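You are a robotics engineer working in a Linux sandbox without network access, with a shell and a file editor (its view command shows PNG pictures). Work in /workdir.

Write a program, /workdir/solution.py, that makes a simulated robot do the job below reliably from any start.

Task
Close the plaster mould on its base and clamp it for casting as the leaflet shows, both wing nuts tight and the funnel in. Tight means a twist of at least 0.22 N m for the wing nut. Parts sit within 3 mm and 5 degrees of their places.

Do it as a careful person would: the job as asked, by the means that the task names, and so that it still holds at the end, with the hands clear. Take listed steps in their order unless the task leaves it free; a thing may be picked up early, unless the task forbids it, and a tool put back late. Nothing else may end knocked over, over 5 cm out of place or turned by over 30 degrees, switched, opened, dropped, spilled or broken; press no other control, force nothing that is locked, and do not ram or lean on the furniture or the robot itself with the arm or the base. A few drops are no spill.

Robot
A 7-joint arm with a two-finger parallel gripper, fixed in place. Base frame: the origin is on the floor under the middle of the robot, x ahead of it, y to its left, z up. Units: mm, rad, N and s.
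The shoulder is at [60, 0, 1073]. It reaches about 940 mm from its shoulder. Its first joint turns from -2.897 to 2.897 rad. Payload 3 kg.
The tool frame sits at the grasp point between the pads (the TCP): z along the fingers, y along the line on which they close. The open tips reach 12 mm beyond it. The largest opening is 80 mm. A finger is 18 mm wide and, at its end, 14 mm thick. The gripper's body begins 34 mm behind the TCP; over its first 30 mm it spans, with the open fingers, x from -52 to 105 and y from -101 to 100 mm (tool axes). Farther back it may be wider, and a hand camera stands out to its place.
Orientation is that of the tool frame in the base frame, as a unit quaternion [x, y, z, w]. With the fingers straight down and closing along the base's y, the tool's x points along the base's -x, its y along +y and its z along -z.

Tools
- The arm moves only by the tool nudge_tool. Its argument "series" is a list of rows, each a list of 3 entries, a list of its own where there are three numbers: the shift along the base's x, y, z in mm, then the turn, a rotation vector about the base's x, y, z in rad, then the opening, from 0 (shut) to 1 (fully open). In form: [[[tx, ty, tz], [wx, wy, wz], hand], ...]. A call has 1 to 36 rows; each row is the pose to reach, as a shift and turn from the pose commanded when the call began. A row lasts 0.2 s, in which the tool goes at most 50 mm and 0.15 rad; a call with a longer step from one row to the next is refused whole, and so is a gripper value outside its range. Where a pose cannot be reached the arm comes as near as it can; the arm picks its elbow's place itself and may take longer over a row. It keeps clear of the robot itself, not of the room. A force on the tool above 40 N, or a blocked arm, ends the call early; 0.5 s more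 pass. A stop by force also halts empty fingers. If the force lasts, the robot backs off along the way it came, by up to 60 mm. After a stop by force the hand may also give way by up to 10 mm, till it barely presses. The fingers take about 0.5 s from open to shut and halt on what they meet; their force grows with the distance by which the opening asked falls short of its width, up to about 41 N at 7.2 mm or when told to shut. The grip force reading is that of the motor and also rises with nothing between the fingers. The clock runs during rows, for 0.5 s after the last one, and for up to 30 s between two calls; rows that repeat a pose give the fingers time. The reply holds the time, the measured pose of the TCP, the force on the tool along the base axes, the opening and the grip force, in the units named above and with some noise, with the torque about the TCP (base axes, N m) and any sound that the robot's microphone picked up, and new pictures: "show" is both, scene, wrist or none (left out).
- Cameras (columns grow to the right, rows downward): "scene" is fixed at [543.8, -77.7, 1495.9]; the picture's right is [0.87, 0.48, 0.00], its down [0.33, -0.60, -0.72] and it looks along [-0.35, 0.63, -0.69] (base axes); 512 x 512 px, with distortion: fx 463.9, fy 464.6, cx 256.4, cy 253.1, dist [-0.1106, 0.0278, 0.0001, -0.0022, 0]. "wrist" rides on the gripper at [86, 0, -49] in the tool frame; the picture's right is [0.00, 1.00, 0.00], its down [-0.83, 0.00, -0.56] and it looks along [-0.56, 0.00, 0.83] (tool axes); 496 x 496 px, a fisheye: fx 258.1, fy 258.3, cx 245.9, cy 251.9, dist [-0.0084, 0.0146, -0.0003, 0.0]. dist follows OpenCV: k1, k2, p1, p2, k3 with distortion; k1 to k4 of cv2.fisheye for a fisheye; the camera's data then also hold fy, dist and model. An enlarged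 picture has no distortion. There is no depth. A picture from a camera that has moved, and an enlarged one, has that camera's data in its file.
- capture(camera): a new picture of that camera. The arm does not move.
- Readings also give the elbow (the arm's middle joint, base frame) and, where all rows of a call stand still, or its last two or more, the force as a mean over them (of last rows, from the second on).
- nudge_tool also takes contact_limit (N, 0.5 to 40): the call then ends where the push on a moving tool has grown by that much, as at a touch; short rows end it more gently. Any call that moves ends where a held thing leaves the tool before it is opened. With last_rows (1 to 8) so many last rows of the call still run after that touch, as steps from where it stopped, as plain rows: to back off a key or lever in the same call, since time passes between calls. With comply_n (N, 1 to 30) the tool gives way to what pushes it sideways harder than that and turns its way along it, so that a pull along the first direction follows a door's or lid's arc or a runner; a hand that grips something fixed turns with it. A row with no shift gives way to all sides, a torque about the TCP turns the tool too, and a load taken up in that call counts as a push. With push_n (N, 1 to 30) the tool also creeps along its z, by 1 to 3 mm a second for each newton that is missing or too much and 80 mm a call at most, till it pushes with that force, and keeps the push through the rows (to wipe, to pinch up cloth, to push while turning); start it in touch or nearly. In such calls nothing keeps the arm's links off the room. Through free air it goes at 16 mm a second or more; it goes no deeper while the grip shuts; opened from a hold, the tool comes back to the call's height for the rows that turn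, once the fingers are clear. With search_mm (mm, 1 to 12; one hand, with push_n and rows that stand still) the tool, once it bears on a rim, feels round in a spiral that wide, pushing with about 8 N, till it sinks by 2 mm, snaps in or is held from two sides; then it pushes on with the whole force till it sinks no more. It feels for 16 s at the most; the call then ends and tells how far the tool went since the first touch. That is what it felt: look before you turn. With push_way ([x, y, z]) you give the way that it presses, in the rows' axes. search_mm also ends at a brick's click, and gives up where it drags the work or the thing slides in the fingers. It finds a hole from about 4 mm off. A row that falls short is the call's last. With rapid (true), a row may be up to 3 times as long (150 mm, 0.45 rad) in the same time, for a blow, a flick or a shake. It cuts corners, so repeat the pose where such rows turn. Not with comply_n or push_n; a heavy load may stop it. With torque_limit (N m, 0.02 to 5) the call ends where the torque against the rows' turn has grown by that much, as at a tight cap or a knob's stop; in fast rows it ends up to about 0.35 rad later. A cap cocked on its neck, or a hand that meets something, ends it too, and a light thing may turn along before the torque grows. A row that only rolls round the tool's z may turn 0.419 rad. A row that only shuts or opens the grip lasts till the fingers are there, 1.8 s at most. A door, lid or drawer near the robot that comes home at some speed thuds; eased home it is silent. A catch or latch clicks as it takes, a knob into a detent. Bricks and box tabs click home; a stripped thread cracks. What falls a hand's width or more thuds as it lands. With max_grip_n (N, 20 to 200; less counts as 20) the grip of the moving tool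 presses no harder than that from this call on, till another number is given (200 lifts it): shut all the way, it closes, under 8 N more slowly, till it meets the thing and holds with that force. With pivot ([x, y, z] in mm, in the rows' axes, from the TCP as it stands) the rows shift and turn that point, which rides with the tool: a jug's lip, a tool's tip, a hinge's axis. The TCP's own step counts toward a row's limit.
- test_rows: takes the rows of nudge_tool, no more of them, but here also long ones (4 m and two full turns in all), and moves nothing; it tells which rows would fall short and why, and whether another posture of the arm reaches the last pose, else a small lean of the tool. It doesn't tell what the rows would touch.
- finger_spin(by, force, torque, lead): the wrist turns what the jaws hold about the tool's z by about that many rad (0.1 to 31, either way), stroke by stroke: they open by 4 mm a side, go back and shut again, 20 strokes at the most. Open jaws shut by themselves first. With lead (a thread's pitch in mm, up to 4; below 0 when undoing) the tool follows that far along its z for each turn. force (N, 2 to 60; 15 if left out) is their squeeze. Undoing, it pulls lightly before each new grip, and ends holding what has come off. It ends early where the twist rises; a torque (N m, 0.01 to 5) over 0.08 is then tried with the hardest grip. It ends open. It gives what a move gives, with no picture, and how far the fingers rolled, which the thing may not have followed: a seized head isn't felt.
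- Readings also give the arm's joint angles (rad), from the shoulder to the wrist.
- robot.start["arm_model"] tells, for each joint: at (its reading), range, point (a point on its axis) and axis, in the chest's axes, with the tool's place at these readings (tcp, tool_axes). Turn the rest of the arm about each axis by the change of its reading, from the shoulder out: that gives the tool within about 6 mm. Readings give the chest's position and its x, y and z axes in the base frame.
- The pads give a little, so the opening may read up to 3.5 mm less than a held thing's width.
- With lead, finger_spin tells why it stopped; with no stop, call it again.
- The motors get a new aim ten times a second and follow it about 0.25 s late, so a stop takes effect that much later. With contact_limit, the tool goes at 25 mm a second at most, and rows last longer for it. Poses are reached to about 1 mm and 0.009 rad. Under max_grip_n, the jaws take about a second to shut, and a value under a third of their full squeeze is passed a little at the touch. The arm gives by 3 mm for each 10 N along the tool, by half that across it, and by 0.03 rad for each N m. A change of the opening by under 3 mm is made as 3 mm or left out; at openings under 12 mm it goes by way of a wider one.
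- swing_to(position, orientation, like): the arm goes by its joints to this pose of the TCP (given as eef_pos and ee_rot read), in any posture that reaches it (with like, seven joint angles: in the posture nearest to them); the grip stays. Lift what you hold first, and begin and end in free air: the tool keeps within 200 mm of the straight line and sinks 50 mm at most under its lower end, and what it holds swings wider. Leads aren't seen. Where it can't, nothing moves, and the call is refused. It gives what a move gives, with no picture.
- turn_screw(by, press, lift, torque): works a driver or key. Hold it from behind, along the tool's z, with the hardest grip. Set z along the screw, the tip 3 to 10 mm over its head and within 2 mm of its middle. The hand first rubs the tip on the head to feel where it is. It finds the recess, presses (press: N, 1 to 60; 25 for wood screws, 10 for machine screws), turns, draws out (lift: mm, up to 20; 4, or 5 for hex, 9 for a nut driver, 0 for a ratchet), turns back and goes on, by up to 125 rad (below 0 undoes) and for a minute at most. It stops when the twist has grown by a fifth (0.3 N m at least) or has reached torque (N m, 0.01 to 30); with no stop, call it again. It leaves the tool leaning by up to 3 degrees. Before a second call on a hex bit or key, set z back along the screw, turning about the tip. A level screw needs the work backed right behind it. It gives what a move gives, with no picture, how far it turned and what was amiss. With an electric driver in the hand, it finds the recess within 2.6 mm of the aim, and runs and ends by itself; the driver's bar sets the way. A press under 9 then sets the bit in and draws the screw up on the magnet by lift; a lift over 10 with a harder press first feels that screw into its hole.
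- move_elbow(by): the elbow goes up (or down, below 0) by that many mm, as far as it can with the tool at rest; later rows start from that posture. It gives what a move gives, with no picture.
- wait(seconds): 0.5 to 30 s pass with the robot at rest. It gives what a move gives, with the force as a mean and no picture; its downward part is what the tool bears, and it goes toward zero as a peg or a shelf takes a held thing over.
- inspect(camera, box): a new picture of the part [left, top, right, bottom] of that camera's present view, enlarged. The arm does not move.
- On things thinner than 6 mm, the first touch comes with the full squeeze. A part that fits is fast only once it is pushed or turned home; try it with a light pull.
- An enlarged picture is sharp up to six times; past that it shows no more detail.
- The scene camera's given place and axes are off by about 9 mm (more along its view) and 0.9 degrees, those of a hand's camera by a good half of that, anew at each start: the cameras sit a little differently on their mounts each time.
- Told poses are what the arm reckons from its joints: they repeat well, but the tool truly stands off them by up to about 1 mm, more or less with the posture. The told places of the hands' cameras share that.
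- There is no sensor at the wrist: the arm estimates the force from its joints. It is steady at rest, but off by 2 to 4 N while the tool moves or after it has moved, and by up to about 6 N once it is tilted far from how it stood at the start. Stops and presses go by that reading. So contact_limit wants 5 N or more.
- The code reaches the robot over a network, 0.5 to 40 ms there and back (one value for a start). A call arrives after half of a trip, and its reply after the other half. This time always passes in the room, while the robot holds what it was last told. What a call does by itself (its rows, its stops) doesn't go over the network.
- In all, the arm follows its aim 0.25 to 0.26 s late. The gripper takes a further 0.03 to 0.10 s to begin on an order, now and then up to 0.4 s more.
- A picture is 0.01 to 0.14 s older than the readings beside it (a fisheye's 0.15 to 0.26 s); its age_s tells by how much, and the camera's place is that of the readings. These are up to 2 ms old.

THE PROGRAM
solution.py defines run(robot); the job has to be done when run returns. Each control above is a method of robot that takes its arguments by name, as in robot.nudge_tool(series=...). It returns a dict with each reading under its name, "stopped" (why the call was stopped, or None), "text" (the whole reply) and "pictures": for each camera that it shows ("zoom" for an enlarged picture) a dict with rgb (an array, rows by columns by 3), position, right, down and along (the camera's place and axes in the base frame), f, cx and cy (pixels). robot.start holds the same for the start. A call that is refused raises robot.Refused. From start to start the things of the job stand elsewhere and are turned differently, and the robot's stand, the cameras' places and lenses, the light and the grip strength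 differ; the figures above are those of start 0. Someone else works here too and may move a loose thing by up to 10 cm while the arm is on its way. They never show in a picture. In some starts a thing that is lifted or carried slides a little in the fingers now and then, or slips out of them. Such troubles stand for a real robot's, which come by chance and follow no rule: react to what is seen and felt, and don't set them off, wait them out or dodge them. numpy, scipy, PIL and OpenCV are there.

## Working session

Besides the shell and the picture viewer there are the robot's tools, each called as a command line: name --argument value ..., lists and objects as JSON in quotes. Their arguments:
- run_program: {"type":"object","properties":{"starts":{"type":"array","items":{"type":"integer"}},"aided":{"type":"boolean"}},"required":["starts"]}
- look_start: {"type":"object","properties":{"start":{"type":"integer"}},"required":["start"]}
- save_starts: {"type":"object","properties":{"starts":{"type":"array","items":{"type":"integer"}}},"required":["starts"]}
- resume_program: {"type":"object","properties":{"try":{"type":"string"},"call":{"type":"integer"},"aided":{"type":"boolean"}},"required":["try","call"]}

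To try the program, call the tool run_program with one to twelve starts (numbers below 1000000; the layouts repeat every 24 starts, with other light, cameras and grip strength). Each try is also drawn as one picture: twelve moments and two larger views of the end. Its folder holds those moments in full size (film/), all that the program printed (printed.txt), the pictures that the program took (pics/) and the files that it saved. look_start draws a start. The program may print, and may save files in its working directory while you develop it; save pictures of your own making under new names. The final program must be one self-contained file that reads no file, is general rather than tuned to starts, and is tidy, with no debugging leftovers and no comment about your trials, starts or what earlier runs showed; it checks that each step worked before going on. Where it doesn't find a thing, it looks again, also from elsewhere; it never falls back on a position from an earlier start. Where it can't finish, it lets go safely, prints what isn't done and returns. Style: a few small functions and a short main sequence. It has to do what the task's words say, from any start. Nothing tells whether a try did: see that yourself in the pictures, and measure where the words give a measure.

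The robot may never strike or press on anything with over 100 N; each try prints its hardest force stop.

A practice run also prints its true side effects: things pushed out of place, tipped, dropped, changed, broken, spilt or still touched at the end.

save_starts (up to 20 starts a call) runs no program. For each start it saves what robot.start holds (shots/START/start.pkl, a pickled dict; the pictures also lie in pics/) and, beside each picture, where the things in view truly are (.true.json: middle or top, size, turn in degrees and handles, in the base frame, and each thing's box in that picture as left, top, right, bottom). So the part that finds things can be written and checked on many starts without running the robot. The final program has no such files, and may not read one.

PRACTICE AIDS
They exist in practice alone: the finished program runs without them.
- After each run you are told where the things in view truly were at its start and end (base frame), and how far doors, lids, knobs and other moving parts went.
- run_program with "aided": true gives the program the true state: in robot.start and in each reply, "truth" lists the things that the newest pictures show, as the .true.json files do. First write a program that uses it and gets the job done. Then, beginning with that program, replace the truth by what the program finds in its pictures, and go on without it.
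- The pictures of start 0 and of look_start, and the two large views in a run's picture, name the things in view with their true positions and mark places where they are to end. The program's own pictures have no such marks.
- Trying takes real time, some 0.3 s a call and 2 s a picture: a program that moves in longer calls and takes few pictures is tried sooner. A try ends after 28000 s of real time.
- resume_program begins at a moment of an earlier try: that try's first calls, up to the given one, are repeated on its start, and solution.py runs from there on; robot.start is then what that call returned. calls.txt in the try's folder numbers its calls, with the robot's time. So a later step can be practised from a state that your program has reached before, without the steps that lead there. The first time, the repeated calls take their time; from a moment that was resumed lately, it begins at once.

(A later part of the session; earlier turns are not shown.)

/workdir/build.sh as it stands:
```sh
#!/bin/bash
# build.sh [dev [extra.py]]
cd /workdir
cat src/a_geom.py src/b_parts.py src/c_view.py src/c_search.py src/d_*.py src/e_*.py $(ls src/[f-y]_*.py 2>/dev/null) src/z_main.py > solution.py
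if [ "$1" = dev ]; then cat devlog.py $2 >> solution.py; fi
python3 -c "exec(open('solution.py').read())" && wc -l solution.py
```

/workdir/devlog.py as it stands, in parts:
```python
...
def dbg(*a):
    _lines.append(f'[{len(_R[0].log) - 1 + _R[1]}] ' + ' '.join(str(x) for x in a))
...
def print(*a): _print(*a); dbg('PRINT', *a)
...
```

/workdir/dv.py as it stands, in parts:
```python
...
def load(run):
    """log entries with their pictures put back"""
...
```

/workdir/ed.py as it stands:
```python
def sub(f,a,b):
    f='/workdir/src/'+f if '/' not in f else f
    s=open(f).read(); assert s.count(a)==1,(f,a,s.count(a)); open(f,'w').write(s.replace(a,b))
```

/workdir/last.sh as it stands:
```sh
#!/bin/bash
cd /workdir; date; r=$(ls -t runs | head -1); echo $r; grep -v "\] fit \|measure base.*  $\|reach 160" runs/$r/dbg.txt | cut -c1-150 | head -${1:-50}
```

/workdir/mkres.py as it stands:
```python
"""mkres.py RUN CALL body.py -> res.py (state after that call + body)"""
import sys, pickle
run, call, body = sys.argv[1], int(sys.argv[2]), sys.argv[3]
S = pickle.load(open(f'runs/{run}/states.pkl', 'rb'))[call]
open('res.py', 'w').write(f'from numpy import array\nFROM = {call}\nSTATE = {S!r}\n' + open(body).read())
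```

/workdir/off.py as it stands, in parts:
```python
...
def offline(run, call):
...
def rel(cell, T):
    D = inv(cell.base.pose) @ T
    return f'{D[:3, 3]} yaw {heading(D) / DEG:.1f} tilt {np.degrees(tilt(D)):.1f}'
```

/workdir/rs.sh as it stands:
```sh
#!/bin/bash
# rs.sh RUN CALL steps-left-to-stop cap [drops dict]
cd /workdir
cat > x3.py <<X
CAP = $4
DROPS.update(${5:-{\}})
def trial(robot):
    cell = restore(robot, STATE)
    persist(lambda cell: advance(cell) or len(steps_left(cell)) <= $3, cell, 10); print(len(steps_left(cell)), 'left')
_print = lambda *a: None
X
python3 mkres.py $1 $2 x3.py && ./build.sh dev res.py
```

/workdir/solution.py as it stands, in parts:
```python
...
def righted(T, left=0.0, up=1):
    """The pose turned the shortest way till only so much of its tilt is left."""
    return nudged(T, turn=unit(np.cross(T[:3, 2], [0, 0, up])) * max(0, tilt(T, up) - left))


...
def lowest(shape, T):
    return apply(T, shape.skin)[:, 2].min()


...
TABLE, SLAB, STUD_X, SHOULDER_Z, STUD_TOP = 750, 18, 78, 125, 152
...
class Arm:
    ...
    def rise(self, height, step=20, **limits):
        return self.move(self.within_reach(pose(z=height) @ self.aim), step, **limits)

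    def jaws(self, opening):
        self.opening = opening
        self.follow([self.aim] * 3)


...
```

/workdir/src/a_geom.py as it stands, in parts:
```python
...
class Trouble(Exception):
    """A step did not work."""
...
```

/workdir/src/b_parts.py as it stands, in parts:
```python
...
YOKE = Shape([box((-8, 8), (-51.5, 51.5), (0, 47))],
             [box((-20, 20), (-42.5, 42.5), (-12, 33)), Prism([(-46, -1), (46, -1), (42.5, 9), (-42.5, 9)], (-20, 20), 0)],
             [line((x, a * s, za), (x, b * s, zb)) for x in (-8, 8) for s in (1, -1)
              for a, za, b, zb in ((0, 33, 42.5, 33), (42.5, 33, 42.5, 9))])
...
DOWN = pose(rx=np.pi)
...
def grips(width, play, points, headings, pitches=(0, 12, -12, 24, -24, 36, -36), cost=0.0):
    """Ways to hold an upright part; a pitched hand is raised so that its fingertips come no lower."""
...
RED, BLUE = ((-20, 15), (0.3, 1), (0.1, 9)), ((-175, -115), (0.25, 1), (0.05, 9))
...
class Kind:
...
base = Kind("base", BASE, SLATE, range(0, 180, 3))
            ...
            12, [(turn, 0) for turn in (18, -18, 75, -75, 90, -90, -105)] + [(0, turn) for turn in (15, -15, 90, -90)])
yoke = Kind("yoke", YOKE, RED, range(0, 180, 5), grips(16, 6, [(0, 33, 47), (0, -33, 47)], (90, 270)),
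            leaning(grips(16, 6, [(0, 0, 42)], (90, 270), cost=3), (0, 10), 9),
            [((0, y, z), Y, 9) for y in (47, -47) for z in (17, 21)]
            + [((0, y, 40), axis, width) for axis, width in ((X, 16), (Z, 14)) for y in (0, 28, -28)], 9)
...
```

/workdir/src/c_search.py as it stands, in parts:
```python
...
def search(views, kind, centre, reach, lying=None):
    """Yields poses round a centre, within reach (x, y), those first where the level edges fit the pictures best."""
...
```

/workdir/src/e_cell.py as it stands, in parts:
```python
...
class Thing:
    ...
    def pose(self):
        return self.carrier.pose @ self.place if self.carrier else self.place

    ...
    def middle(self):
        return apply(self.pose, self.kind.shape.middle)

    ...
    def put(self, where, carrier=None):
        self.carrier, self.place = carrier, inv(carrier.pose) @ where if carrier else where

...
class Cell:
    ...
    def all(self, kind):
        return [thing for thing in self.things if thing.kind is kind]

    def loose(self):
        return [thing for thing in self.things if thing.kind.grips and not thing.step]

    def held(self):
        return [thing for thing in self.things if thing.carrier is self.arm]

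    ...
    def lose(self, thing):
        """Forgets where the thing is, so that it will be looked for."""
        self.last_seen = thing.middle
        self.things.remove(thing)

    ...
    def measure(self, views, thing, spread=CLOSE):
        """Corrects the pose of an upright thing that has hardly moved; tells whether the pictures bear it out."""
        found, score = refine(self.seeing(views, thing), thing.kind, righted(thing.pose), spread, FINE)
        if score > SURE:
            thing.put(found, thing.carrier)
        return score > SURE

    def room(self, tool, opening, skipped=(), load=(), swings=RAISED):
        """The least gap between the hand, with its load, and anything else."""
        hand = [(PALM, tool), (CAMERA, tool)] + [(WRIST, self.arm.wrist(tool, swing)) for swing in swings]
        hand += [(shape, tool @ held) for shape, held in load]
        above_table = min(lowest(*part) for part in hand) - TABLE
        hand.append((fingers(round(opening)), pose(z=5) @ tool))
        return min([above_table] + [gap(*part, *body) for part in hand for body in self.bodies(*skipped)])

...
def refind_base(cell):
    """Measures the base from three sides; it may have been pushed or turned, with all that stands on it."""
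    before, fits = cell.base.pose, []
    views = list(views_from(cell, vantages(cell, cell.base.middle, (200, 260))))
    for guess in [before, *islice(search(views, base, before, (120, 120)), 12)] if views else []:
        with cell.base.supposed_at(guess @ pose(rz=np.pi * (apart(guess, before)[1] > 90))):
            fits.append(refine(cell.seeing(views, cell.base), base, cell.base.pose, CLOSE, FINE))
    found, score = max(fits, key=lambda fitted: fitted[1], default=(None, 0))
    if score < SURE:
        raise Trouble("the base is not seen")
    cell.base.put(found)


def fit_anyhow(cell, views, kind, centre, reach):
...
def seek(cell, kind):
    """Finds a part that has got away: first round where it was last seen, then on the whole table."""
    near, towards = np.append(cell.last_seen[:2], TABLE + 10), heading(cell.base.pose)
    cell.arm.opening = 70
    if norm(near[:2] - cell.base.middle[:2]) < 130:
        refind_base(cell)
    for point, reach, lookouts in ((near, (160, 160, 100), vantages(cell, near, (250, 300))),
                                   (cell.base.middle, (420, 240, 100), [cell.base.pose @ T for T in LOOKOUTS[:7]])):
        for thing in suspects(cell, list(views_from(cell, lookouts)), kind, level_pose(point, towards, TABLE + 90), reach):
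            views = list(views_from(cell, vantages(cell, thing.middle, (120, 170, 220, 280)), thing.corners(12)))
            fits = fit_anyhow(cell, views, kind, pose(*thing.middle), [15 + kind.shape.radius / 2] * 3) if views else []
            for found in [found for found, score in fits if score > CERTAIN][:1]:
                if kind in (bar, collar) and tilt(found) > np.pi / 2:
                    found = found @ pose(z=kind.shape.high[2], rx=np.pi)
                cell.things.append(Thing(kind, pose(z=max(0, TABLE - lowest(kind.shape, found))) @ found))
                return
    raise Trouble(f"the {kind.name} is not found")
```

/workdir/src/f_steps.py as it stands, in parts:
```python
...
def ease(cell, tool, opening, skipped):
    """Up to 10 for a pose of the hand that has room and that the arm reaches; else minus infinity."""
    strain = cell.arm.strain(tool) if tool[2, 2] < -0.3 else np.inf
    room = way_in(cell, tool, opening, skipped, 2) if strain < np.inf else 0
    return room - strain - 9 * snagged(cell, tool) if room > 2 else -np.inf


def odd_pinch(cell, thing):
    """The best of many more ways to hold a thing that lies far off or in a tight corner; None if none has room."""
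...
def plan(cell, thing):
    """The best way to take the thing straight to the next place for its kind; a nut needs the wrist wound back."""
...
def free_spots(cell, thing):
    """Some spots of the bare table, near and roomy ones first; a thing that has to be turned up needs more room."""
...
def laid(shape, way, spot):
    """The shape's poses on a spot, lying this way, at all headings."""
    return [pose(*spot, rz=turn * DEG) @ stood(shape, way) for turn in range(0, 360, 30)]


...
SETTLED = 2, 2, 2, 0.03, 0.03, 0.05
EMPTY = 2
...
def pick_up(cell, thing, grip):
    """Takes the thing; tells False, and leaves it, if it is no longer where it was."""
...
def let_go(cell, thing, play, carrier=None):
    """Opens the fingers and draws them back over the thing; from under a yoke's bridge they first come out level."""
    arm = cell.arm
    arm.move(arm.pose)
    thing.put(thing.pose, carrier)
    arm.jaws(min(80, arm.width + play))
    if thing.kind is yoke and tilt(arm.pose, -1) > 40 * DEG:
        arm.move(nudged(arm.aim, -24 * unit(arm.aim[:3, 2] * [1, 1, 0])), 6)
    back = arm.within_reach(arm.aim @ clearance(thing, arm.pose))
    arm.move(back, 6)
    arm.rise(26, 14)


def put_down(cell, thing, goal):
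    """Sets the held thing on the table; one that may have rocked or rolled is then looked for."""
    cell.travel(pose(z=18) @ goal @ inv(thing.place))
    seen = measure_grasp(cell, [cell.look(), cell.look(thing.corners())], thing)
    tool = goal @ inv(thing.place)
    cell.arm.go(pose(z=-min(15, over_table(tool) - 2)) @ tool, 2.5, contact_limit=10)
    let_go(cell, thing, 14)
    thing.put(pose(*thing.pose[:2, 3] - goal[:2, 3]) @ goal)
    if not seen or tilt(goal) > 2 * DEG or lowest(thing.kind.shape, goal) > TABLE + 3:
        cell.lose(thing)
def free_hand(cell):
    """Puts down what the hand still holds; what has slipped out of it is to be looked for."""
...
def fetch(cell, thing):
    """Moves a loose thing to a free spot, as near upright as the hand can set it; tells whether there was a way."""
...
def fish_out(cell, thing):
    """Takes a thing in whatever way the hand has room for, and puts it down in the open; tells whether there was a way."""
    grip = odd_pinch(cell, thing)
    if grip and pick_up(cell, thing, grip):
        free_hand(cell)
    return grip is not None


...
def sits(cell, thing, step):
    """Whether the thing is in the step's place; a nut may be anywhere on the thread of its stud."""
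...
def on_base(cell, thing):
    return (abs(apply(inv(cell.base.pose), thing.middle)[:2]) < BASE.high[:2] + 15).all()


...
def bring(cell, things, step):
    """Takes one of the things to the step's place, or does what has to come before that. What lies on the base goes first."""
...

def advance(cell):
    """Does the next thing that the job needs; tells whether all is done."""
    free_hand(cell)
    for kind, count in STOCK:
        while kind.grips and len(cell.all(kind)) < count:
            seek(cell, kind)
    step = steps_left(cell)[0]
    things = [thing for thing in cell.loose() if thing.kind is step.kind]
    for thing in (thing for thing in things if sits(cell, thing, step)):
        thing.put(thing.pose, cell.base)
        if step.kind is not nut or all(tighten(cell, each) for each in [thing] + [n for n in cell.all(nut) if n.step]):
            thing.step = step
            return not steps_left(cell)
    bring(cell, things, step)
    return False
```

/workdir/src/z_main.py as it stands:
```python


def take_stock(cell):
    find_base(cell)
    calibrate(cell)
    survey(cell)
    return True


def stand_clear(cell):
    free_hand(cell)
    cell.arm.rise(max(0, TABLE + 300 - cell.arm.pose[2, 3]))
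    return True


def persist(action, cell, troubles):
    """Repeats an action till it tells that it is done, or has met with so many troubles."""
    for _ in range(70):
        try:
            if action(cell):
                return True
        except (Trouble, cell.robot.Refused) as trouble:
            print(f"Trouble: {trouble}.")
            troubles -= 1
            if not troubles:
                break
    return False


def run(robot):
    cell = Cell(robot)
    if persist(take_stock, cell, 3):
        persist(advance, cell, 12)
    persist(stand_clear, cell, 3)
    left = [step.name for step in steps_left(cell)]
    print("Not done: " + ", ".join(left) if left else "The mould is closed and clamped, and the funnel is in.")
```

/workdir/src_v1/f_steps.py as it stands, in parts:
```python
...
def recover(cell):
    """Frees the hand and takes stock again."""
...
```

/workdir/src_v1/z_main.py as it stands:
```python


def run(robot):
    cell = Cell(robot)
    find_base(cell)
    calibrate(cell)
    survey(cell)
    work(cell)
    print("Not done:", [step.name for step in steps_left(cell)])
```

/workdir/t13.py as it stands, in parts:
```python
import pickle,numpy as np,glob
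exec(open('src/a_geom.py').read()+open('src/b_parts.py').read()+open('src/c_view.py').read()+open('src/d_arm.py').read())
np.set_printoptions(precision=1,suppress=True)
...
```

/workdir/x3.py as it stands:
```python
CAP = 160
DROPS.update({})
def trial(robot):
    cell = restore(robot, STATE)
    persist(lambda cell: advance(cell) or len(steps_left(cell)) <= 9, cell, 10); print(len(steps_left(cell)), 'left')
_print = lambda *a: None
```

```bash
cd /workdir && cat > t33.py <<'EOF'
import pickle,glob,numpy as np,re
seen=set()
for d in sorted(glob.glob('runs/*')):
    try: L=pickle.load(open(d+'/log.pkl','rb')); txt=open(d+'/dbg.txt').read()
    except Exception: continue
    if 'DROP' in txt or 'TOPPLED' in txt: continue
    t0=None; n=0
    for i,(nm,k,r) in enumerate(L):
        if nm!='nudge_tool': continue
        s=k['series']
        if s[-1][2]==0 and t0 is None and r['gripper_width']>3: t0=r['time']; p0=np.array(r['eef_pos']); w=r['gripper_width']; i0=i; n+=1
        if s[-1][2]>0: t0=None
        if t0 and 'left the tool' in str(r.get('stopped')):
            key=(d.split('_')[1],round(w),tuple(p0.round(-1)))
            if key not in seen:
                seen.add(key); p=np.array(r['eef_pos'])
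                print(d[5:],i,'w %.0f'%w,'dt %.1f'%(r['time']-t0),'calls',i-i0,re.search(r'row \d+',r['stopped'])[0],'of',len(s),'dist %.0f dz %.0f z %.0f'%(np.linalg.norm((p-p0)[:2]),(p-p0)[2],p[2]-750))
            t0=None
EOF
python3 t33.py
```

```text
009_start11 76 w 15 dt 3.1 calls 2 row 5 of 23 dist 14 dz 138 z 183
018_start1 337 w 39 dt 2.6 calls 2 row 5 of 9 dist 1 dz 35 z 215
018_start10 110 w 55 dt 2.9 calls 2 row 5 of 36 dist 34 dz 50 z 69
018_start4 288 w 39 dt 1.6 calls 1 row 4 of 4 dist 1 dz 21 z 40
018_start5 44 w 42 dt 3.7 calls 2 row 6 of 20 dist 61 dz 68 z 157
018_start6 89 w 47 dt 2.9 calls 2 row 5 of 29 dist 16 dz 80 z 94
018_start9 169 w 39 dt 5.1 calls 2 row 15 of 24 dist 91 dz 141 z 192
024_start30 80 w 33 dt 3.7 calls 2 row 6 of 26 dist 105 dz 35 z 132
027_start32 27 w 8 dt 4.1 calls 2 row 9 of 9 dist 143 dz 25 z 38
027_start32 51 w 8 dt 5.0 calls 2 row 14 of 34 dist 41 dz 20 z 35
029_start49 98 w 39 dt 3.8 calls 2 row 8 of 15 dist 69 dz 81 z 131
031_start14 45 w 33 dt 1.5 calls 1 row 6 of 6 dist 1 dz 19 z 118
040_start251 309 w 39 dt 1.3 calls 1 row 5 of 6 dist 1 dz 20 z 72
040_start256 318 w 39 dt 3.5 calls 2 row 6 of 6 dist 107 dz 20 z 73
040_start261 157 w 15 dt 3.1 calls 2 row 5 of 29 dist 43 dz 37 z 83
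040_start261 182 w 8 dt 4.5 calls 2 row 10 of 36 dist 15 dz 20 z 36
040_start261 241 w 15 dt 1.6 calls 1 row 6 of 6 dist 0 dz 19 z 66
040_start261 506 w 39 dt 6.0 calls 2 row 18 of 36 dist 139 dz 140 z 160
040_start263 446 w 55 dt 3.7 calls 2 row 5 of 36 dist 33 dz 48 z 115
041_start244 67 w 33 dt 3.9 calls 2 row 8 of 23 dist 103 dz 55 z 153
041_start244 124 w 33 dt 4.1 calls 2 row 10 of 32 dist 152 dz 66 z 164
041_start245 366 w 39 dt 3.0 calls 2 row 4 of 27 dist 19 dz 85 z 106
041_start248 148 w 15 dt 1.4 calls 1 row 6 of 6 dist 0 dz 20 z 67
041_start248 259 w 39 dt 3.8 calls 2 row 7 of 36 dist 61 dz 20 z 42
```

```bash
cd /workdir && ./rs.sh 041_start241 145 3 330 "{'bar':5}"
```

```text
1665 solution.py
```

resume_program --try "041_start241" --call 145 --aided true

```text
start 241: the program ran to its end; ended at 720 s after 188 calls; force stops 0; side effects: none; picture: runs/052_start241/film.png
truly, at the start (base frame, mm): plaster foot plug middle [427.0, 661.0, 761.0], turned -130.0 degrees; plaster mould half middle [289.0, 748.0, 802.0], turned 176.0 degrees; plaster mould half middle [647.0, 397.0, 802.0], turned -53.0 degrees; mould yoke middle [488.0, 234.0, 773.0], turned 35.0 degrees; mould yoke middle [552.0, 318.0, 773.0], turned -149.0 degrees; plaster collar middle [201.0, 468.0, 763.0], turned 48.0 degrees; clamp bar middle [327.0, 340.0, 758.0], turned 148.0 degrees; slip funnel middle [152.0, 624.0, 788.0], turned 148.0 degrees; wing nut middle [205.0, 592.0, 791.0], turned 58.0 degrees; wing nut middle [246.0, 567.0, 791.0], turned 58.0 degrees; red picture tile middle [658.0, 71.0, 757.0], turned 140.0 degrees; casting base middle [396.0, 495.0, 835.0], turned -45.0 degrees; blue picture tile middle [721.0, 141.0, 757.0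], turned -140.0 degrees
truly, at the end (base frame, mm): plaster mould half middle [383.0, 482.0, 820.0], turned 135.0 degrees; plaster mould half middle [409.0, 508.0, 820.0], turned -45.0 degrees; mould yoke middle [421.0, 470.0, 864.0], turned 135.0 degrees; mould yoke middle [368.0, 524.0, 864.0], turned -45.0 degrees; plaster collar middle [396.0, 496.0, 881.0], turned -42.0 degrees; clamp bar middle [397.0, 495.0, 902.0], turned -45.0 degrees; slip funnel middle [152.0, 624.0, 788.0], turned 148.0 degrees; wing nut middle [205.0, 592.0, 791.0], turned 58.0 degrees; wing nut middle [246.0, 567.0, 791.0], turned 58.0 degrees; casting base middle [396.0, 495.0, 835.0], turned -45.0 degrees; funnel rest middle [195.0, 598.0, 768.0], turned -32.0 degrees; leaflet middle [598.0, 758.0, 883.0], turned -59.0 degrees
truly, parts that move: spares box back clip turns from 0 (shut) to 120 (open) degrees: 0 at the start, 0 to 0 on the way, 0 at the end
```

```bash
cd /workdir && ./last.sh
```

```text
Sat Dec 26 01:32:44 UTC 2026
052_start241
[146] PICK bar cost 3.5 lean 0 w 38 [  22.  -167.5   -2. ] yaw 13.1 tilt 12.0 room 16 spare 342 twist 91 swing 0
[157] DROP bar row 13 of 20 [ 48.6 -67.  136.1] yaw 2.5 tilt 0.3 w 0.0
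[157] PRINT Trouble: the part slipped out of the fingers.
[177] ANYHOW bar 3 reach 64 score 0.89 next 0.52 [  50.5 -109.2    4.7] yaw -179.2 tilt 151.3 12s | true off [ 0.1 -0.2 -0.1] tilt 29
[177] PICK bar cost 4.2 lean 0 w 38 [ 128.5 -105.2   -0.3] yaw 0.8 tilt 5.0 room 12 spare 302 twist 93 swing 0
[186] PUT bar [ 319.9 -116.2   -1.9] yaw -179.2 tilt 28.7 tool [ 398.  -119.9    6.9] yaw 0.8 tilt 5.0 room 30
[188] DROP bar row 1 of 13 [ 112.3 -105.3   10.7] yaw -179.1 tilt 28.7 w 0.0
[188] PRINT Trouble: the part slipped out of the fingers.
[202] ANYHOW bar 3 reach 64 score 0.88 next 0.55 [  71.4 -110.9  -18.7] yaw 8.8 tilt 0.2 12s | true off [-0.   0.2 -0.5] tilt 0
[202] PICK bar cost 4.0 lean 0 w 38 [148.4 -98.8  -3.5] yaw 8.8 tilt 0.2 room 11 spare 296 twist 103 swing 0
[211] PUT bar [ 240. -120.  -18.] yaw 8.8 tilt 0.1 tool [ 317.1 -108.    -3.5] yaw 8.8 tilt 0.1 room 30
[213] DROP bar row 6 of 9 [ 218.8 -119.3   16.3] yaw 9.1 tilt 0.3 w 0.0
[213] PRINT Trouble: the part slipped out of the fingers.
[228] ANYHOW bar 3 reach 64 score 0.91 next 0.46 [ 184.1 -116.2  -18.4] yaw -171.4 tilt 0.7 12s | true off [-0.1 -0.3 -0.3] tilt 0
[228] PICK bar cost 0.0 lean 0 w 38 [ 184.1 -116.1   -3.2] yaw -171.4 tilt 0.7 room 30 spare 308 twist -73 swing 0
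[239] DROP bar row 23 of 33 [ 80.2 -62.5 166.8] yaw -42.9 tilt 0.3 w 0.0
[239] PRINT Trouble: the part slipped out of the fingers.
[259] ANYHOW bar 3 reach 64 score 0.90 next 0.61 [ 83.1 -56.2  63.7] yaw -60.6 tilt 90.0 10s | true off [-0.6  0.6 -0.4] tilt 90
[259] PICK bar cost 0.6 lean 0 w 16 [ 94.3 -59.9  72.6] yaw -60.6 tilt 14.9 room 11 spare 308 twist 27 swing 0
[266] PUT bar [ 325.9 -116.7   60.3] yaw -88.6 tilt 60.2 tool [ 327.7 -125.8   71.3] yaw -68.1 tilt 33.0 room 30
[268] DROP bar row 3 of 17 [135.  -59.7 158.6] yaw -64.8 tilt 85.9 w 0.0
[268] PRINT Trouble: the part slipped out of the fingers.
[282] ANYHOW bar 3 reach 64 score 0.80 next 0.53 [ 91.3 -52.6  63.4] yaw 111.8 tilt 89.9 9s | true off [-0.3  0.7 -0.6] tilt 90
[282] PICK bar cost 0.6 lean 0 w 16 [ 87.1 -63.6  72. ] yaw -68.2 tilt 15.0 room 8 spare 316 twist 19 swing 0
[289] PUT bar [ 326.3 -117.6   59.7] yaw 84.5 tilt 60.2 tool [ 326.9 -126.7   70.8] yaw -75.7 tilt 33.1 room 30
[294] grasp bar [-0.4 -0.1  0.5] [ 0.   0.3 -0. ] 0.96 w 15.8 
[312] ANYHOW bar 3 reach 64 score 0.89 next 0.59 [ 282.5 -103.9  -18. ] yaw 82.0 tilt 0.3 9s | true off [-0.1  0.2 -0.4] tilt 180
[312] PICK bar cost 0.0 lean 0 w 38 [ 282.4 -103.9   -2.9] yaw -98.0 tilt 0.3 room 30 spare 275 twist 11 swing 0
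[324] grasp bar [ 0.2 -0.1  0.5] [-0.  -0.2  0.2] 0.91 w 37.8 
[326] lower True [ 1.   0.3 -0.3] [-0.2, -0.4, 0.3]
[327] grasp bar [ 0.3  0.  -0.2] [ 0.  -0.3 -0. ] 0.91 w 37.8 
[333] measure bar  0.89 by [ 0.3  0.1 -0.5] [0.3 0.3 0.3] [  0.5   0.9 125.5] yaw -179.7 tilt 0.1 
[333] PRINT 3 left
[333] cpu 120
```

```bash
cd /workdir && cat > /tmp/p.py <<'EOF'
from ed import sub
sub('e_cell.py','''        raise Trouble("the base is not seen")
    cell.base.put(found)
''','''        raise Trouble("the base is not seen")
    cell.base.put(found)
    return views
''')
sub('e_cell.py','''    cell.arm.opening = 70
    if norm(near[:2] - cell.base.middle[:2]) < 130:
        refind_base(cell)
''','')
sub('f_steps.py','''def advance(cell):''','''def recover(cell, kind):
    """Finds a lost part. If it fell near the mould, it may have pushed the base, or a half or yoke that is not yet held."""
    cell.arm.opening = 70
    views = refind_base(cell) if norm(cell.last_seen[:2] - cell.base.middle[:2]) < 150 else []
    seek(cell, kind)
    exposed = {half: half, yoke: yoke, collar: yoke, bar: yoke}.get(kind) if views else None
    for thing in cell.all(exposed):
        if thing.step and not (cell.measure(views, thing, SETTLED) and sits(cell, thing, thing.step)):
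            cell.lose(thing)
            raise Trouble(f"the {thing.step.name} is no longer seen in its place")


def advance(cell):''')
sub('f_steps.py','''            seek(cell, kind)
    step =''','''            recover(cell, kind)
    step =''')
EOF
PYTHONPATH=. python3 /tmp/p.py; python3 - <<'EOF'
import pickle
L=pickle.load(open('/workdir/runs/052_start241/log.pkl','rb')); prev=None
for i,(n,k,r) in enumerate(L):
    y=[t['centre'] for t in r.get('truth') or [] if 'yoke' in t['name'] and t['centre'][0]>400]
    if y and (prev is None or abs(y[0][0]-prev[0])>.5): print(i+145,y[0]); prev=y[0]
EOF
```

```text
145 [425.0, 466.0, 864.0]
238 [421.0, 470.0, 864.0]
```

```bash
cd /workdir && ./rs.sh 052_start241 239 3 200
```

```text
1675 solution.py
```

resume_program --try "052_start241" --call 239 --aided true

```text
start 241: the program ran to its end; ended at 1090 s after 200 calls; force stops 0; side effects: mo yoke is still touched; picture: runs/053_start241/film.png
truly, at the start (base frame, mm): plaster foot plug middle [427.0, 661.0, 761.0], turned -130.0 degrees; plaster mould half middle [289.0, 748.0, 802.0], turned 176.0 degrees; plaster mould half middle [647.0, 397.0, 802.0], turned -53.0 degrees; mould yoke middle [488.0, 234.0, 773.0], turned 35.0 degrees; mould yoke middle [552.0, 318.0, 773.0], turned -149.0 degrees; plaster collar middle [201.0, 468.0, 763.0], turned 48.0 degrees; clamp bar middle [327.0, 340.0, 758.0], turned 148.0 degrees; slip funnel middle [152.0, 624.0, 788.0], turned 148.0 degrees; wing nut middle [205.0, 592.0, 791.0], turned 58.0 degrees; wing nut middle [246.0, 567.0, 791.0], turned 58.0 degrees; red picture tile middle [658.0, 71.0, 757.0], turned 140.0 degrees; casting base middle [396.0, 495.0, 835.0], turned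 -45.0 degrees; blue picture tile middle [721.0, 141.0, 757.0], turned -140.0 degrees
truly, at the end (base frame, mm): plaster mould half middle [383.0, 482.0, 820.0], turned 135.0 degrees; plaster mould half middle [409.0, 508.0, 820.0], turned -45.0 degrees; mould yoke middle [537.0, 353.0, 793.0], turned 131.0 degrees; mould yoke middle [368.0, 524.0, 864.0], turned -45.0 degrees; plaster collar middle [395.0, 496.0, 881.0], turned -40.0 degrees; clamp bar middle [423.0, 394.0, 832.0], turned -106.0 degrees; slip funnel middle [152.0, 624.0, 788.0], turned 148.0 degrees; wing nut middle [205.0, 592.0, 791.0], turned 58.0 degrees; wing nut middle [246.0, 567.0, 791.0], turned 58.0 degrees; casting base middle [396.0, 495.0, 835.0], turned -45.0 degrees; blue picture tile middle [721.0, 141.0, 757.0], turned -140.0 degrees; red picture tile middle [658.0, 71.0, 757.0], turned 140.0 degrees; spares box back clip middle [884.0, 417.0, 836.0], turned to 0.0 degrees (shut 0.0, open 120.0); leaflet middle [598.0, 758.0, 883.0], turned -59.0 degrees; yellow picture tile middle [856.0, 134.0, 757.0], turned 125.0 degrees; black kidney rib middle [934.0, 467.0, 763.0]
truly, parts that move: spares box back clip turns from 0 (shut) to 120 (open) degrees: 0 at the start, 0 to 0 on the way, 0 at the end
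```

```bash
cd /workdir && ./last.sh
```

```text
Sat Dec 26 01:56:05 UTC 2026
053_start241
[260] ANYHOW bar 3 reach 64 score 0.65 next 0.59 [ 96.1 -48.6  63.3] yaw -60.1 tilt 92.2 13s | true off [-1.4  1.1 -0.9] tilt 90
[260] measure yoke  0.36 by [ 0.2  0.1 -0.2] [-0.7  0.1  0.3] [40.9  0.2 71.7] yaw 179.7 tilt 0.5 FAILED
[260] PRINT Trouble: the first yoke is no longer seen in its place.
[278] ANYHOW yoke 3 reach 44 score 0.84 next 0.62 [34.7  0.2 72.1] yaw -1.1 tilt 1.1 11s | true off [-0.1  0.5 -0.3] tilt 0
[278] measure yoke  0.72 by [ 0.1 -0.4 -0.4] [-0.2  0.3  0.1] [-40.4   0.5  71.4] yaw 179.9 tilt 0.2 
[278] PICK yoke cost 4.0 lean 4 w 16 [ 37.5  45.1 123.2] yaw 85.2 tilt 0.8 room 10 spare 161 twist 169 swing -10
[289] PUT yoke [200.    0.  -17.5] yaw -4.8 tilt 0.2 tool [203.4  44.7  33.6] yaw 85.2 tilt 0.6 room 18
[294] grasp yoke [ 0.   0.  -0.7] [-0.3  0.6 -0.2] 0.90 w 15.4 
[299] PICK yoke cost 0.0 lean 0 w 16 [202.4  27.7  22.6] yaw -94.6 tilt 0.5 room 11 spare 174 twist 4 swing 1
[310] PUT yoke [200.    0.  -17.5] yaw -4.5 tilt 0.2 tool [202.2  27.8  22.6] yaw -94.5 tilt 0.5 room 10
[315] grasp yoke [-0.2  0.  -1.1] [ 0.  -2.8 -0. ] 0.82 w 15.7 
[320] PICK yoke cost 0.2 lean 0 w 16 [202.7  28.3  24. ] yaw 85.4 tilt 0.1 room 11 spare 172 twist 184 swing 1
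[331] PUT yoke [200.    0.  -17.5] yaw -4.5 tilt 0.2 tool [202.2  27.8  24. ] yaw 85.5 tilt 0.2 room 10
[336] grasp yoke [-0.5 -0.1 -0.3] [ 0.1 -0.1  0. ] 0.92 w 15.7 
[341] PICK yoke cost 0.2 lean 0 w 16 [202.   28.1  24.1] yaw 85.4 tilt 0.3 room 10 spare 173 twist 184 swing 0
[352] PUT yoke [200.    0.  -17.5] yaw -4.5 tilt 0.2 tool [202.2  28.   24.1] yaw 85.5 tilt 0.3 room 10
[357] grasp yoke [-0.  -0.1  0.9] [ 0.  0. -0.] 0.92 w 15.4 
[362] PICK yoke cost 0.2 lean 0 w 16 [202.2  28.2  24.1] yaw 85.4 tilt 0.1 room 11 spare 172 twist 184 swing -0
[373] PUT yoke [200.    0.  -17.5] yaw -4.5 tilt 0.2 tool [202.2  27.9  24.1] yaw 85.5 tilt 0.1 room 10
[378] grasp yoke [-0.7 -0.1 -0.6] [ 0.2  0.4 -0.1] 0.92 w 15.7 
[383] PICK yoke cost 0.2 lean 0 w 16 [202.1  28.5  24.1] yaw 85.0 tilt 0.1 room 10 spare 172 twist 183 swing 1
[394] PUT yoke [200.    0.  -17.5] yaw -4.5 tilt 0.2 tool [202.2  27.8  24.1] yaw 85.5 tilt 0.1 room 10
[399] grasp yoke [-0.5 -0.1  0.3] [ 0.1  0.2 -0.1] 0.92 w 15.7 
[404] PICK yoke cost 0.2 lean 0 w 16 [202.2  28.5  24.1] yaw -94.3 tilt 0.3 room 10 spare 173 twist 4 swing 0
[415] PUT yoke [200.    0.  -17.5] yaw -3.9 tilt 0.2 tool [201.9  27.9  24.1] yaw -93.9 tilt 0.3 room 10
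[420] grasp yoke [ 0.8 -0.  -0.2] [ 0.  -1.1  0.1] 0.95 w 15.7 
[425] PICK yoke cost 0.2 lean 0 w 16 [202.1  28.2  24.1] yaw -93.8 tilt 0.4 room 11 spare 173 twist 4 swing 1
[436] PUT yoke [200.    0.  -17.5] yaw -3.9 tilt 0.2 tool [201.9  27.8  24.1] yaw -93.9 tilt 0.4 room 10
[439] Traceback (most recent call last):
  File "solution.py", line 1663, in run
    try: globals().get('trial', _run)(robot)
         ~~~~~~~~~~~~~~~~~~~~~~~~~~~~^^^^^^^
  File "solution.py", line 1674, in trial
    persist(lambda cell: advance(cell) or len(steps_left(cell)) <= 3, cell, 10); print(len(steps_left(cell)), 'left')
    ~~~~~~~^^^^^^^^^^^^^^^^^^^^^^^^^^^^^^^^^^^^^^^^^^^^^^^^^^^^^^^^^^^^^^^^^^^^
  File "solution.py", line 1519, in persist
    if action(cell):
       ~~~~~~^^^^^^
  File "solution.py", line 1674, in <lambda>
    persist(lambda cell: advance(cell) or len(steps_left(cell)) <= 3, cell, 10); print(len(steps_left(cell)), 'left')
                         ~~~~~~~^^^^^^
  File "solution.py", line 1498, in advance
    bring(cell, things, step)
    ~~~~~^^^^^^^^^^^^^^^^^^^^
  File "solution.py", line 1459, in bring
    return make_way(cell, thing)
  File "solution.py", line 1358, in make_way
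    if not (any(move_off(cell, other) for other in in_the_way) or fish_out(cell, thing)
                                                                  ~~~~~~~~^^^^^^^^^^^^^
  File "solution.py", line 1349, in fish_out
```

```bash
cd /workdir && cat > /tmp/p.py <<'EOF'
from ed import sub
sub('f_steps.py','''    grip = odd_pinch(cell, thing)
    if grip and pick_up(cell, thing, grip):
        free_hand(cell)
''','''    grip = odd_pinch(cell, thing) if len(thing.stops) < 4 else None
    if grip and pick_up(cell, thing, grip):
        free_hand(cell)
        thing.stops.append(thing.middle)
''')
sub('f_steps.py','''    bring(cell, things, step)
    return False''','''    strays = [thing for thing in cell.loose() if thing not in things and on_base(cell, thing)]
    if not any(fetch(cell, thing) or fish_out(cell, thing) for thing in strays):
        bring(cell, things, step)
    return False''')
EOF
PYTHONPATH=. python3 /tmp/p.py; ./rs.sh 053_start241 278 3 140
```

```text
1678 solution.py
```

resume_program --try "053_start241" --call 278 --aided true

```text
start 241: the program ran to its end; ended at 1005 s after 140 calls; force stops 0; side effects: mo yoke is still touched; picture: runs/054_start241/film.png
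truly, at the start (base frame, mm): plaster foot plug middle [427.0, 661.0, 761.0], turned -130.0 degrees; plaster mould half middle [289.0, 748.0, 802.0], turned 176.0 degrees; plaster mould half middle [647.0, 397.0, 802.0], turned -53.0 degrees; mould yoke middle [488.0, 234.0, 773.0], turned 35.0 degrees; mould yoke middle [552.0, 318.0, 773.0], turned -149.0 degrees; plaster collar middle [201.0, 468.0, 763.0], turned 48.0 degrees; clamp bar middle [327.0, 340.0, 758.0], turned 148.0 degrees; slip funnel middle [152.0, 624.0, 788.0], turned 148.0 degrees; wing nut middle [205.0, 592.0, 791.0], turned 58.0 degrees; wing nut middle [246.0, 567.0, 791.0], turned 58.0 degrees; red picture tile middle [658.0, 71.0, 757.0], turned 140.0 degrees; casting base middle [396.0, 495.0, 835.0], turned -45.0 degrees; blue picture tile middle [721.0, 141.0, 757.0], turned -140.0 degrees
truly, at the end (base frame, mm): plaster mould half middle [382.0, 482.0, 820.0], turned 136.0 degrees; plaster mould half middle [408.0, 509.0, 820.0], turned -44.0 degrees; mould yoke middle [691.0, 395.0, 817.0], turned 142.0 degrees; mould yoke middle [366.0, 524.0, 864.0], turned -44.0 degrees; plaster collar middle [393.0, 496.0, 881.0], turned -44.0 degrees; clamp bar middle [532.0, 164.0, 758.0], turned 173.0 degrees; slip funnel middle [152.0, 624.0, 788.0], turned 148.0 degrees; wing nut middle [205.0, 592.0, 791.0], turned 58.0 degrees; wing nut middle [246.0, 567.0, 791.0], turned 58.0 degrees; spares box back clip middle [884.0, 417.0, 836.0], turned to 0.0 degrees (shut 0.0, open 120.0); blue picture tile middle [721.0, 141.0, 757.0], turned -140.0 degrees; black kidney rib middle [934.0, 467.0, 763.0]; yellow picture tile middle [856.0, 134.0, 757.0], turned 125.0 degrees; casting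 base middle [396.0, 495.0, 835.0], turned -45.0 degrees; red picture tile middle [658.0, 71.0, 757.0], turned 140.0 degrees; spares box lid middle [967.0, 527.0, 838.0], turned 143.0 degrees
truly, parts that move: spares box back clip turns from 0 (shut) to 120 (open) degrees: 0 at the start, 0 to 0 on the way, 0 at the end
```

```bash
cd /workdir && ./last.sh 30
```

```text
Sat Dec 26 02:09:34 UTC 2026
054_start241
[279] PICK bar cost 0.8 lean 0 w 16 [ 92.8 -60.5  72.7] yaw -62.0 tilt 15.2 room 11 spare 315 twist 26 swing 0
[286] PUT bar [ 320.2 -113.2   60.3] yaw -154.4 tilt 60.2 tool [ 311.2 -115.7   71.3] yaw -175.0 tilt 33.1 room 30
[291] grasp bar [-0.5 -0.1  0.8] [ 0.1 -0.1 -0. ] 0.98 w 15.8 
[309] ANYHOW bar 3 reach 64 score 0.89 next 0.89 [ 330.4 -138.3  -18.1] yaw -142.4 tilt 0.5 10s | true off [-0.5 -0.2 -0.3] tilt 0
[309] PICK yoke cost 4.1 lean 7 w 16 [ 36.5 -42.5 122.7] yaw -84.0 tilt 1.5 room 10 spare 250 twist -2 swing -0
[320] PUT yoke [200.    0.  -17.5] yaw 6.3 tilt 0.2 tool [204.4 -42.7  33. ] yaw -83.7 tilt 0.9 room 20
[325] grasp yoke [ 0.8 -0.1  0.5] [ 0.9 -0.4  0.1] 0.90 w 15.4 
[330] PICK yoke cost 0.2 lean 0 w 16 [200.4  -0.1  24. ] yaw -83.7 tilt 0.3 room 10 spare 201 twist 15 swing 0
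[341] PUT yoke [260.   40.  -17.3] yaw 6.0 tilt 0.2 tool [259.9  40.   24.3] yaw -84.0 tilt 0.3 room 30
[346] grasp yoke [-0.2 -0.1 -0.2] [-0.   0.4 -0. ] 0.89 w 15.7 
[351] PICK yoke cost 0.2 lean 0 w 16 [262.8  12.4  24.2] yaw -84.0 tilt 0.4 room 30 spare 177 twist 20 swing 0
[362] PUT yoke [220.  100.  -17.2] yaw 6.0 tilt 0.2 tool [222.9  72.1  24.2] yaw -84.0 tilt 0.4 room 29
[367] grasp yoke [-0.6 -0.1  0.3] [ 0.1  0.3 -0. ] 0.93 w 15.7 
[372] PICK yoke cost 0.2 lean 0 w 16 [223.3  72.3  24.2] yaw -84.1 tilt 0.6 room 28 spare 127 twist 15 swing -0
[383] PUT yoke [280. 140. -17.] yaw 6.0 tilt 0.2 tool [282.9 112.1  24.5] yaw -84.0 tilt 0.6 room 30
[388] grasp yoke [-0.4 -0.1  0.5] [ 0.2 -0.2 -0.2] 0.94 w 15.7 
[393] PRINT Trouble: there is no way to take the yoke.
[406] ANYHOW yoke 3 reach 44 score 0.85 next 0.61 [280.2 139.1 -17.7] yaw -173.9 tilt 0.4 14s | true off [-0.1  0.6  0. ] tilt 0
[406] PICK yoke cost 0.3 lean 0 w 16 [282.8 111.1  24.3] yaw -83.8 tilt 0.5 room 30 spare 77 twist 20 swing -0
[417] PUT yoke [280. 140. -17.] yaw -173.3 tilt 0.2 tool [283.2 112.1  24.5] yaw -83.3 tilt 0.0 room 30
[418] Traceback (most recent call last):
  File "solution.py", line 1666, in run
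    try: globals().get('trial', _run)(robot)
         ~~~~~~~~~~~~~~~~~~~~~~~~~~~~^^^^^^^
  File "solution.py", line 1677, in trial
    persist(lambda cell: advance(cell) or len(steps_left(cell)) <= 3, cell, 10); print(len(steps_left(cell)), 'left')
    ~~~~~~~^^^^^^^^^^^^^^^^^^^^^^^^^^^^^^^^^^^^^^^^^^^^^^^^^^^^^^^^^^^^^^^^^^^^
  File "solution.py", line 1522, in persist
    if action(cell):
       ~~~~~~^^^^^^
```

```bash
cd /workdir && cat > /tmp/p.py <<'EOF'
from ed import sub
sub('b_parts.py','''yoke = Kind("yoke", YOKE, RED, range(0, 180, 5), grips(16, 6, [(0, 33, 47), (0, -33, 47)], (90, 270)),
''','''yoke = Kind("yoke", YOKE, RED, range(0, 180, 5),
            grips(16, 6, [(0, 33, 47), (0, -33, 47)], (90, 270)) + grips(16, 5, [(0, 43, 47), (0, -43, 47)], (90, 270), cost=5),
''')
EOF
PYTHONPATH=. python3 /tmp/p.py; cat > t34.py <<'EOF'
exec(open('off.py').read())
for call in 309,330:
    c=offline('054_start241',call); t=next(t for t in c.loose() if t.kind is yoke); print(rel(c,t.pose))
    m,g,G=plan(c,t); print(m, g and (g.cost,rel(c,t.pose@g.start@DOWN),rel(c,G@g.tool@DOWN),c.room(G@g.tool,23,[t])))
EOF
python3 t34.py; ./rs.sh 054_start241 309 3 110
```

```text
[34.7  0.2 72.1] yaw -1.1 tilt 1.1
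8.629983668878612 (np.float64(5.0), '[ 36.4  43.2 119.1] yaw 88.9 tilt 1.1', '[ 41.  -43.  119.5] yaw -90.0 tilt 0.0', np.float64(7.538518278709802))
[200.3  -0.1 -17.5] yaw 6.3 tilt 0.2
12.538518278709915 (np.float64(5.0), '[195.5  42.5  29.6] yaw -83.7 tilt 0.2', '[ 41.  -43.  119.5] yaw 90.0 tilt 0.0', np.float64(7.538518278709915))
1679 solution.py
```

resume_program --try "054_start241" --call 309 --aided true

```text
start 241: the program ran to its end; ended at 746 s after 41 calls; force stops 0; side effects: none; picture: runs/055_start241/film.png
truly, at the start (base frame, mm): plaster foot plug middle [427.0, 661.0, 761.0], turned -130.0 degrees; plaster mould half middle [289.0, 748.0, 802.0], turned 176.0 degrees; plaster mould half middle [647.0, 397.0, 802.0], turned -53.0 degrees; mould yoke middle [488.0, 234.0, 773.0], turned 35.0 degrees; mould yoke middle [552.0, 318.0, 773.0], turned -149.0 degrees; plaster collar middle [201.0, 468.0, 763.0], turned 48.0 degrees; clamp bar middle [327.0, 340.0, 758.0], turned 148.0 degrees; slip funnel middle [152.0, 624.0, 788.0], turned 148.0 degrees; wing nut middle [205.0, 592.0, 791.0], turned 58.0 degrees; wing nut middle [246.0, 567.0, 791.0], turned 58.0 degrees; red picture tile middle [658.0, 71.0, 757.0], turned 140.0 degrees; casting base middle [396.0, 495.0, 835.0], turned -45.0 degrees; blue picture tile middle [721.0, 141.0, 757.0], turned -140.0 degrees
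truly, at the end (base frame, mm): plaster mould half middle [383.0, 482.0, 820.0], turned 135.0 degrees; plaster mould half middle [409.0, 508.0, 820.0], turned -45.0 degrees; mould yoke middle [425.0, 467.0, 864.0], turned -45.0 degrees; mould yoke middle [368.0, 523.0, 864.0], turned -45.0 degrees; plaster collar middle [396.0, 496.0, 881.0], turned -42.0 degrees; clamp bar middle [396.0, 496.0, 902.0], turned -45.0 degrees; slip funnel middle [152.0, 624.0, 788.0], turned 148.0 degrees; wing nut middle [205.0, 592.0, 791.0], turned 58.0 degrees; wing nut middle [246.0, 567.0, 791.0], turned 58.0 degrees; casting base middle [396.0, 495.0, 835.0], turned -45.0 degrees; funnel rest middle [195.0, 598.0, 768.0], turned -32.0 degrees; leaflet middle [598.0, 758.0, 883.0], turned -59.0 degrees
truly, parts that move: spares box back clip turns from 0 (shut) to 120 (open) degrees: 0 at the start, 0 to 0 on the way, 0 at the end
```

```bash
cd /workdir && ./last.sh 30
```

```text
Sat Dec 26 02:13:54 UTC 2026
055_start241
[310] PICK yoke cost 5.0 lean 0 w 16 [ 36.4  43.2 119.1] yaw 88.9 tilt 1.1 room 6 spare 164 twist 172 swing 0
[320] grasp yoke [-0.1 -0.1 -0.2] [-0.7 -0.   0.2] 0.93 w 15.5 
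[322] lower True [ 0.8  0.4 -1.1] [-2.9, -4.3, 11.0]
[323] grasp yoke [ 0.1  0.  -0.4] [-0.1 -0.  -0. ] 0.93 w 15.5 
[329] measure yoke  0.91 by [0.1 0.4 0.1] [0.5 0.3 0.1] [40.2  1.  72.3] yaw -179.6 tilt 0.1 
[329] PICK bar cost 0.0 lean 0 w 38 [ 329.9 -139.5   -2.5] yaw -142.5 tilt 0.6 room 30 spare 287 twist -27 swing 0
[341] grasp bar [ 0.4 -0.1  9.5] [ 0.1 -0.7  0. ] 0.90 w 37.1 
[343] lower True [0.2 0.3 0.2] [-0.9, -2.4, 2.4]
[344] grasp bar [ 0.5  0.  -0.4] [ 0.  -0.6  0. ] 0.93 w 37.1 
[350] measure bar  0.91 by [-1.   0.1 -1. ] [-0.2 -0.5  0.8] [ -0.8   0.6 125.6] yaw 0.6 tilt 0.1 
[350] PRINT 3 left
[350] cpu 8
```

```bash
cd /workdir && cat > /tmp/p.py <<'EOF'
from ed import sub
sub('f_steps.py','''    arm = cell.arm
    for thing in cell.held():
        arm.jaws(0)
        if arm.width < EMPTY:
            cell.lose(thing)
            arm.rise(30)
        else:
            arm.rise(40, 5, contact_limit=15)
            ways = righted(thing.pose), thing.pose, righted(arm.pose, up=-1) @ thing.place
            goals = [goal for way, spot in product(ways, free_spots(cell, thing)[:3]) for goal in laid(thing.kind.shape, way, spot)]
            put_down(cell, thing, max(goals, key=lambda goal: round(ease(cell, goal @ inv(thing.place), arm.width + 14, [thing]), -1)))
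''','''    arm = cell.arm

    def roominess(goal):
        return round(ease(cell, goal @ inv(thing.place), arm.width + 14, [thing]), -1)

    for thing in cell.held():
        arm.jaws(0)
        if arm.width < EMPTY:
            cell.lose(thing)
            arm.rise(30)
        else:
            arm.rise(40, 5, contact_limit=15)
            ways = righted(thing.pose), thing.pose, righted(arm.pose, up=-1) @ thing.place
            goals = [goal for way, spot in product(ways, free_spots(cell, thing)[:3])
                     for goal in laid(thing.kind.shape, way, spot)]
            if not goals:
                raise Trouble(f"there is no free spot for the {thing.kind.name}")
            put_down(cell, thing, max(goals, key=roominess))
    return True
''')
sub('z_main.py','''    free_hand(cell)
    cell.arm.rise(max''','''    """Lifts the hand away. A thing that could not be taken to a free spot is first set down right below."""
    for thing in cell.held():
        cell.arm.rise(TABLE - lowest(thing.kind.shape, thing.pose), 5, contact_limit=8)
        let_go(cell, thing, 14)
    cell.arm.rise(max''')
sub('z_main.py','''    persist(stand_clear, cell, 3)
''','''    persist(free_hand, cell, 2)
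    persist(stand_clear, cell, 2)
''')
EOF
PYTHONPATH=. python3 /tmp/p.py; ./build.sh; python3 -m pyflakes solution.py 2>&1 | head; python3 - <<'EOF'
import ast,re,collections
src=open('/workdir/solution.py').read(); T=ast.parse(src)
words=collections.Counter(re.findall(r'[A-Za-z_]\w*',src))
for n in ast.walk(T):
    names=[]
    if isinstance(n,(ast.FunctionDef,ast.ClassDef)): names=[n.name]+([a.arg for a in n.args.args] if isinstance(n,ast.FunctionDef) else [])
    elif isinstance(n,ast.Name) and isinstance(n.ctx,ast.Store): names=[n.id]
    elif isinstance(n,ast.alias): names=[(n.asname or n.name)]
    elif isinstance(n,ast.Attribute) and isinstance(n.ctx,ast.Store): names=[n.attr]
    for x in names:
        if words[x]==1 and not x.startswith('_'): print('unused',x,n.lineno)
L=src.split('\n'); print(sum(len(l)>120 for l in L),'lines over 120', max(map(len,L)))
for n in ast.walk(T):
    if isinstance(n,ast.FunctionDef) and n.end_lineno-n.lineno>22: print(n.name,n.end_lineno-n.lineno+1)
EOF
```

```text
1551 solution.py
python3.13: No module named pyflakes
unused run 1544
29 lines over 120 138
fit 31
search 32
tumble 27
find_base 24
tighten 24
travel 27
```

```bash
cd /workdir && awk 'length>120{print FILENAME":"FNR": "$0}' src/*.py
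```

```text
src/a_geom.py:151:         self.skin = np.vstack([edges] + [e for s in solids for eye in np.eye(3)[:2] * 1e4 for e in s.outline(eye)])[:, :3]
src/b_parts.py:19:              [line((s * r0, 0, z0), (s * r1, 0, z1)) for (z0, r0), (z1, r1) in zip(PARTING, PARTING[1:]) for s in (1, -1)])
src/b_parts.py:21:              [box((-20, 20), (-42.5, 42.5), (-12, 33)), Prism([(-46, -1), (46, -1), (42.5, 9), (-42.5, 9)], (-20, 20), 0)],
src/b_parts.py:33:                     (-201, 0.325, 201, 0.325), (-201, 0.615, 201, 0.615), (84, 0.05, 165, 0.05), (84, 0.275, 165, 0.275),
src/b_parts.py:78:     return [Grip(grip.tool @ pose(rx=side * lean * DEG), grip.tool, grip.width, min(78, grip.width + 2 * play), grip.cost + lean / 3)
src/b_parts.py:91:     The hand leans by a share of the waist's slope; it may also start askew, tipped and off centre, and take less of the part.
src/b_parts.py:146:             leaning(grips(48, 5, [(0, 0, 18.5)], ROUND, (0, 24), 4), (9,), 8), diameters(13, 48) + [((0, 0, 10), Z, 21)], 30,
src/b_parts.py:150:             SIDES + leaning(SIDES, (9, 18, 26), 18), [((x, 21, 80), Y, 42) for x in (30, -30)] + [((x, 2, 54), X, 26) for x in (39, -39)],
src/b_parts.py:153:             grips(16, 6, [(0, 33, 47), (0, -33, 47)], (90, 270)) + grips(16, 5, [(0, 43, 47), (0, -43, 47)], (90, 270), cost=5),
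src/b_parts.py:158:               leaning(grips(56, 5, [(0, 0, 22)], ROUND, (0, 24), 4), (9,), 8), diameters(16, 56) + [((0, 0, 13), Z, 26)], 30,
src/b_parts.py:160: bar = Kind("bar", BAR, WOOD, np.arange(0, 180, 2.5), grips(38, 4, [(x, 0, 14.5) for x in (0, 20, -20, 40, -40)], (0, 180)),
src/b_parts.py:166: funnel = Kind("funnel", FUNNEL, BLUE, [0], grips(56, 5, [(0, 0, 38)], ROUND), [], diameters(34, 56) + diameters(-13, 17.5))
src/c_search.py:56:             cv2.fillConvexPoly(tint, cv2.convexHull(view.pixels(P[P[:, 2] > 0.3 * norm(P, axis=1)]).astype(np.int32)), 0)
src/c_search.py:76:     body = np.vstack([rng.choice(kind.shape.core, 25), rng.choice(kind.shape.skin, 45) * 0.96 + 0.04 * kind.shape.middle])
src/c_view.py:69:         shift = steps[i[1]] + (right[i] - left[i]) / np.maximum(2 * (2 * mid[i] - left[i] - right[i]), 1e-3) * (merit[i] > 0)
src/d_arm.py:31:             forearm = np.cos(slope) * chord + np.sin(slope) * (np.sin(swing) * aside - np.cos(swing) * np.cross(chord, aside))
src/d_arm.py:77:             rows = [[(T[:3, 3] - self.aim[:3, 3]).tolist(), turn_of(T @ inv(self.aim)).tolist(), float(self.opening) / 80]
src/d_arm.py:95:             self.note(self.robot.swing_to(position=self.aim[:3, 3].tolist(), like=self.joints_for(self.aim, swing).tolist(),
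src/e_cell.py:100:             return all(np.mean(shape.depth(apply(inv(where) @ T, core)) > 1.5) < 0.04 for shape, where in self.bodies(*skipped))
src/e_cell.py:230:                                    for towards, pitch in ((-150, 10), (-90, -20), (0, 15), (80, 0))], cell.base.corners()))
src/e_cell.py:251:                 grounds = [(table @ pose(y=320), (130, 100), LEVEL, (), 0.35) if kind is leaflet else (table, (420, 260))]
src/e_cell.py:304:     """Up to three different poses that far pictures suggest for a part: by its colour, or by its edges if it is white."""
src/e_cell.py:318:         for thing in suspects(cell, list(views_from(cell, lookouts)), kind, level_pose(point, towards, TABLE + 90), reach):
src/f_steps.py:145:     grips_here = [grip for grip in any_grips(thing) if ease(cell, thing.pose @ grip.start, grip.opening, [thing]) > -np.inf]
src/f_steps.py:293:     """Takes a thing in whatever way the hand has room for, and puts it down in the open; tells whether there was a way."""
src/f_steps.py:347:     """Presses the thing home, and sees that it has stayed level; a half slides the last bit sideways, round the plug."""
src/f_steps.py:373:     """Drives the wings round with the edges of the fingers till the twist stops them twice; False if the thread doesn't take."""
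src/f_steps.py:399:     """Takes one of the things to the step's place, or does what has to come before that. What lies on the base goes first."""
src/f_steps.py:422:     """Finds a lost part. If it fell near the mould, it may have pushed the base, or a half or yoke that is not yet held."""
```

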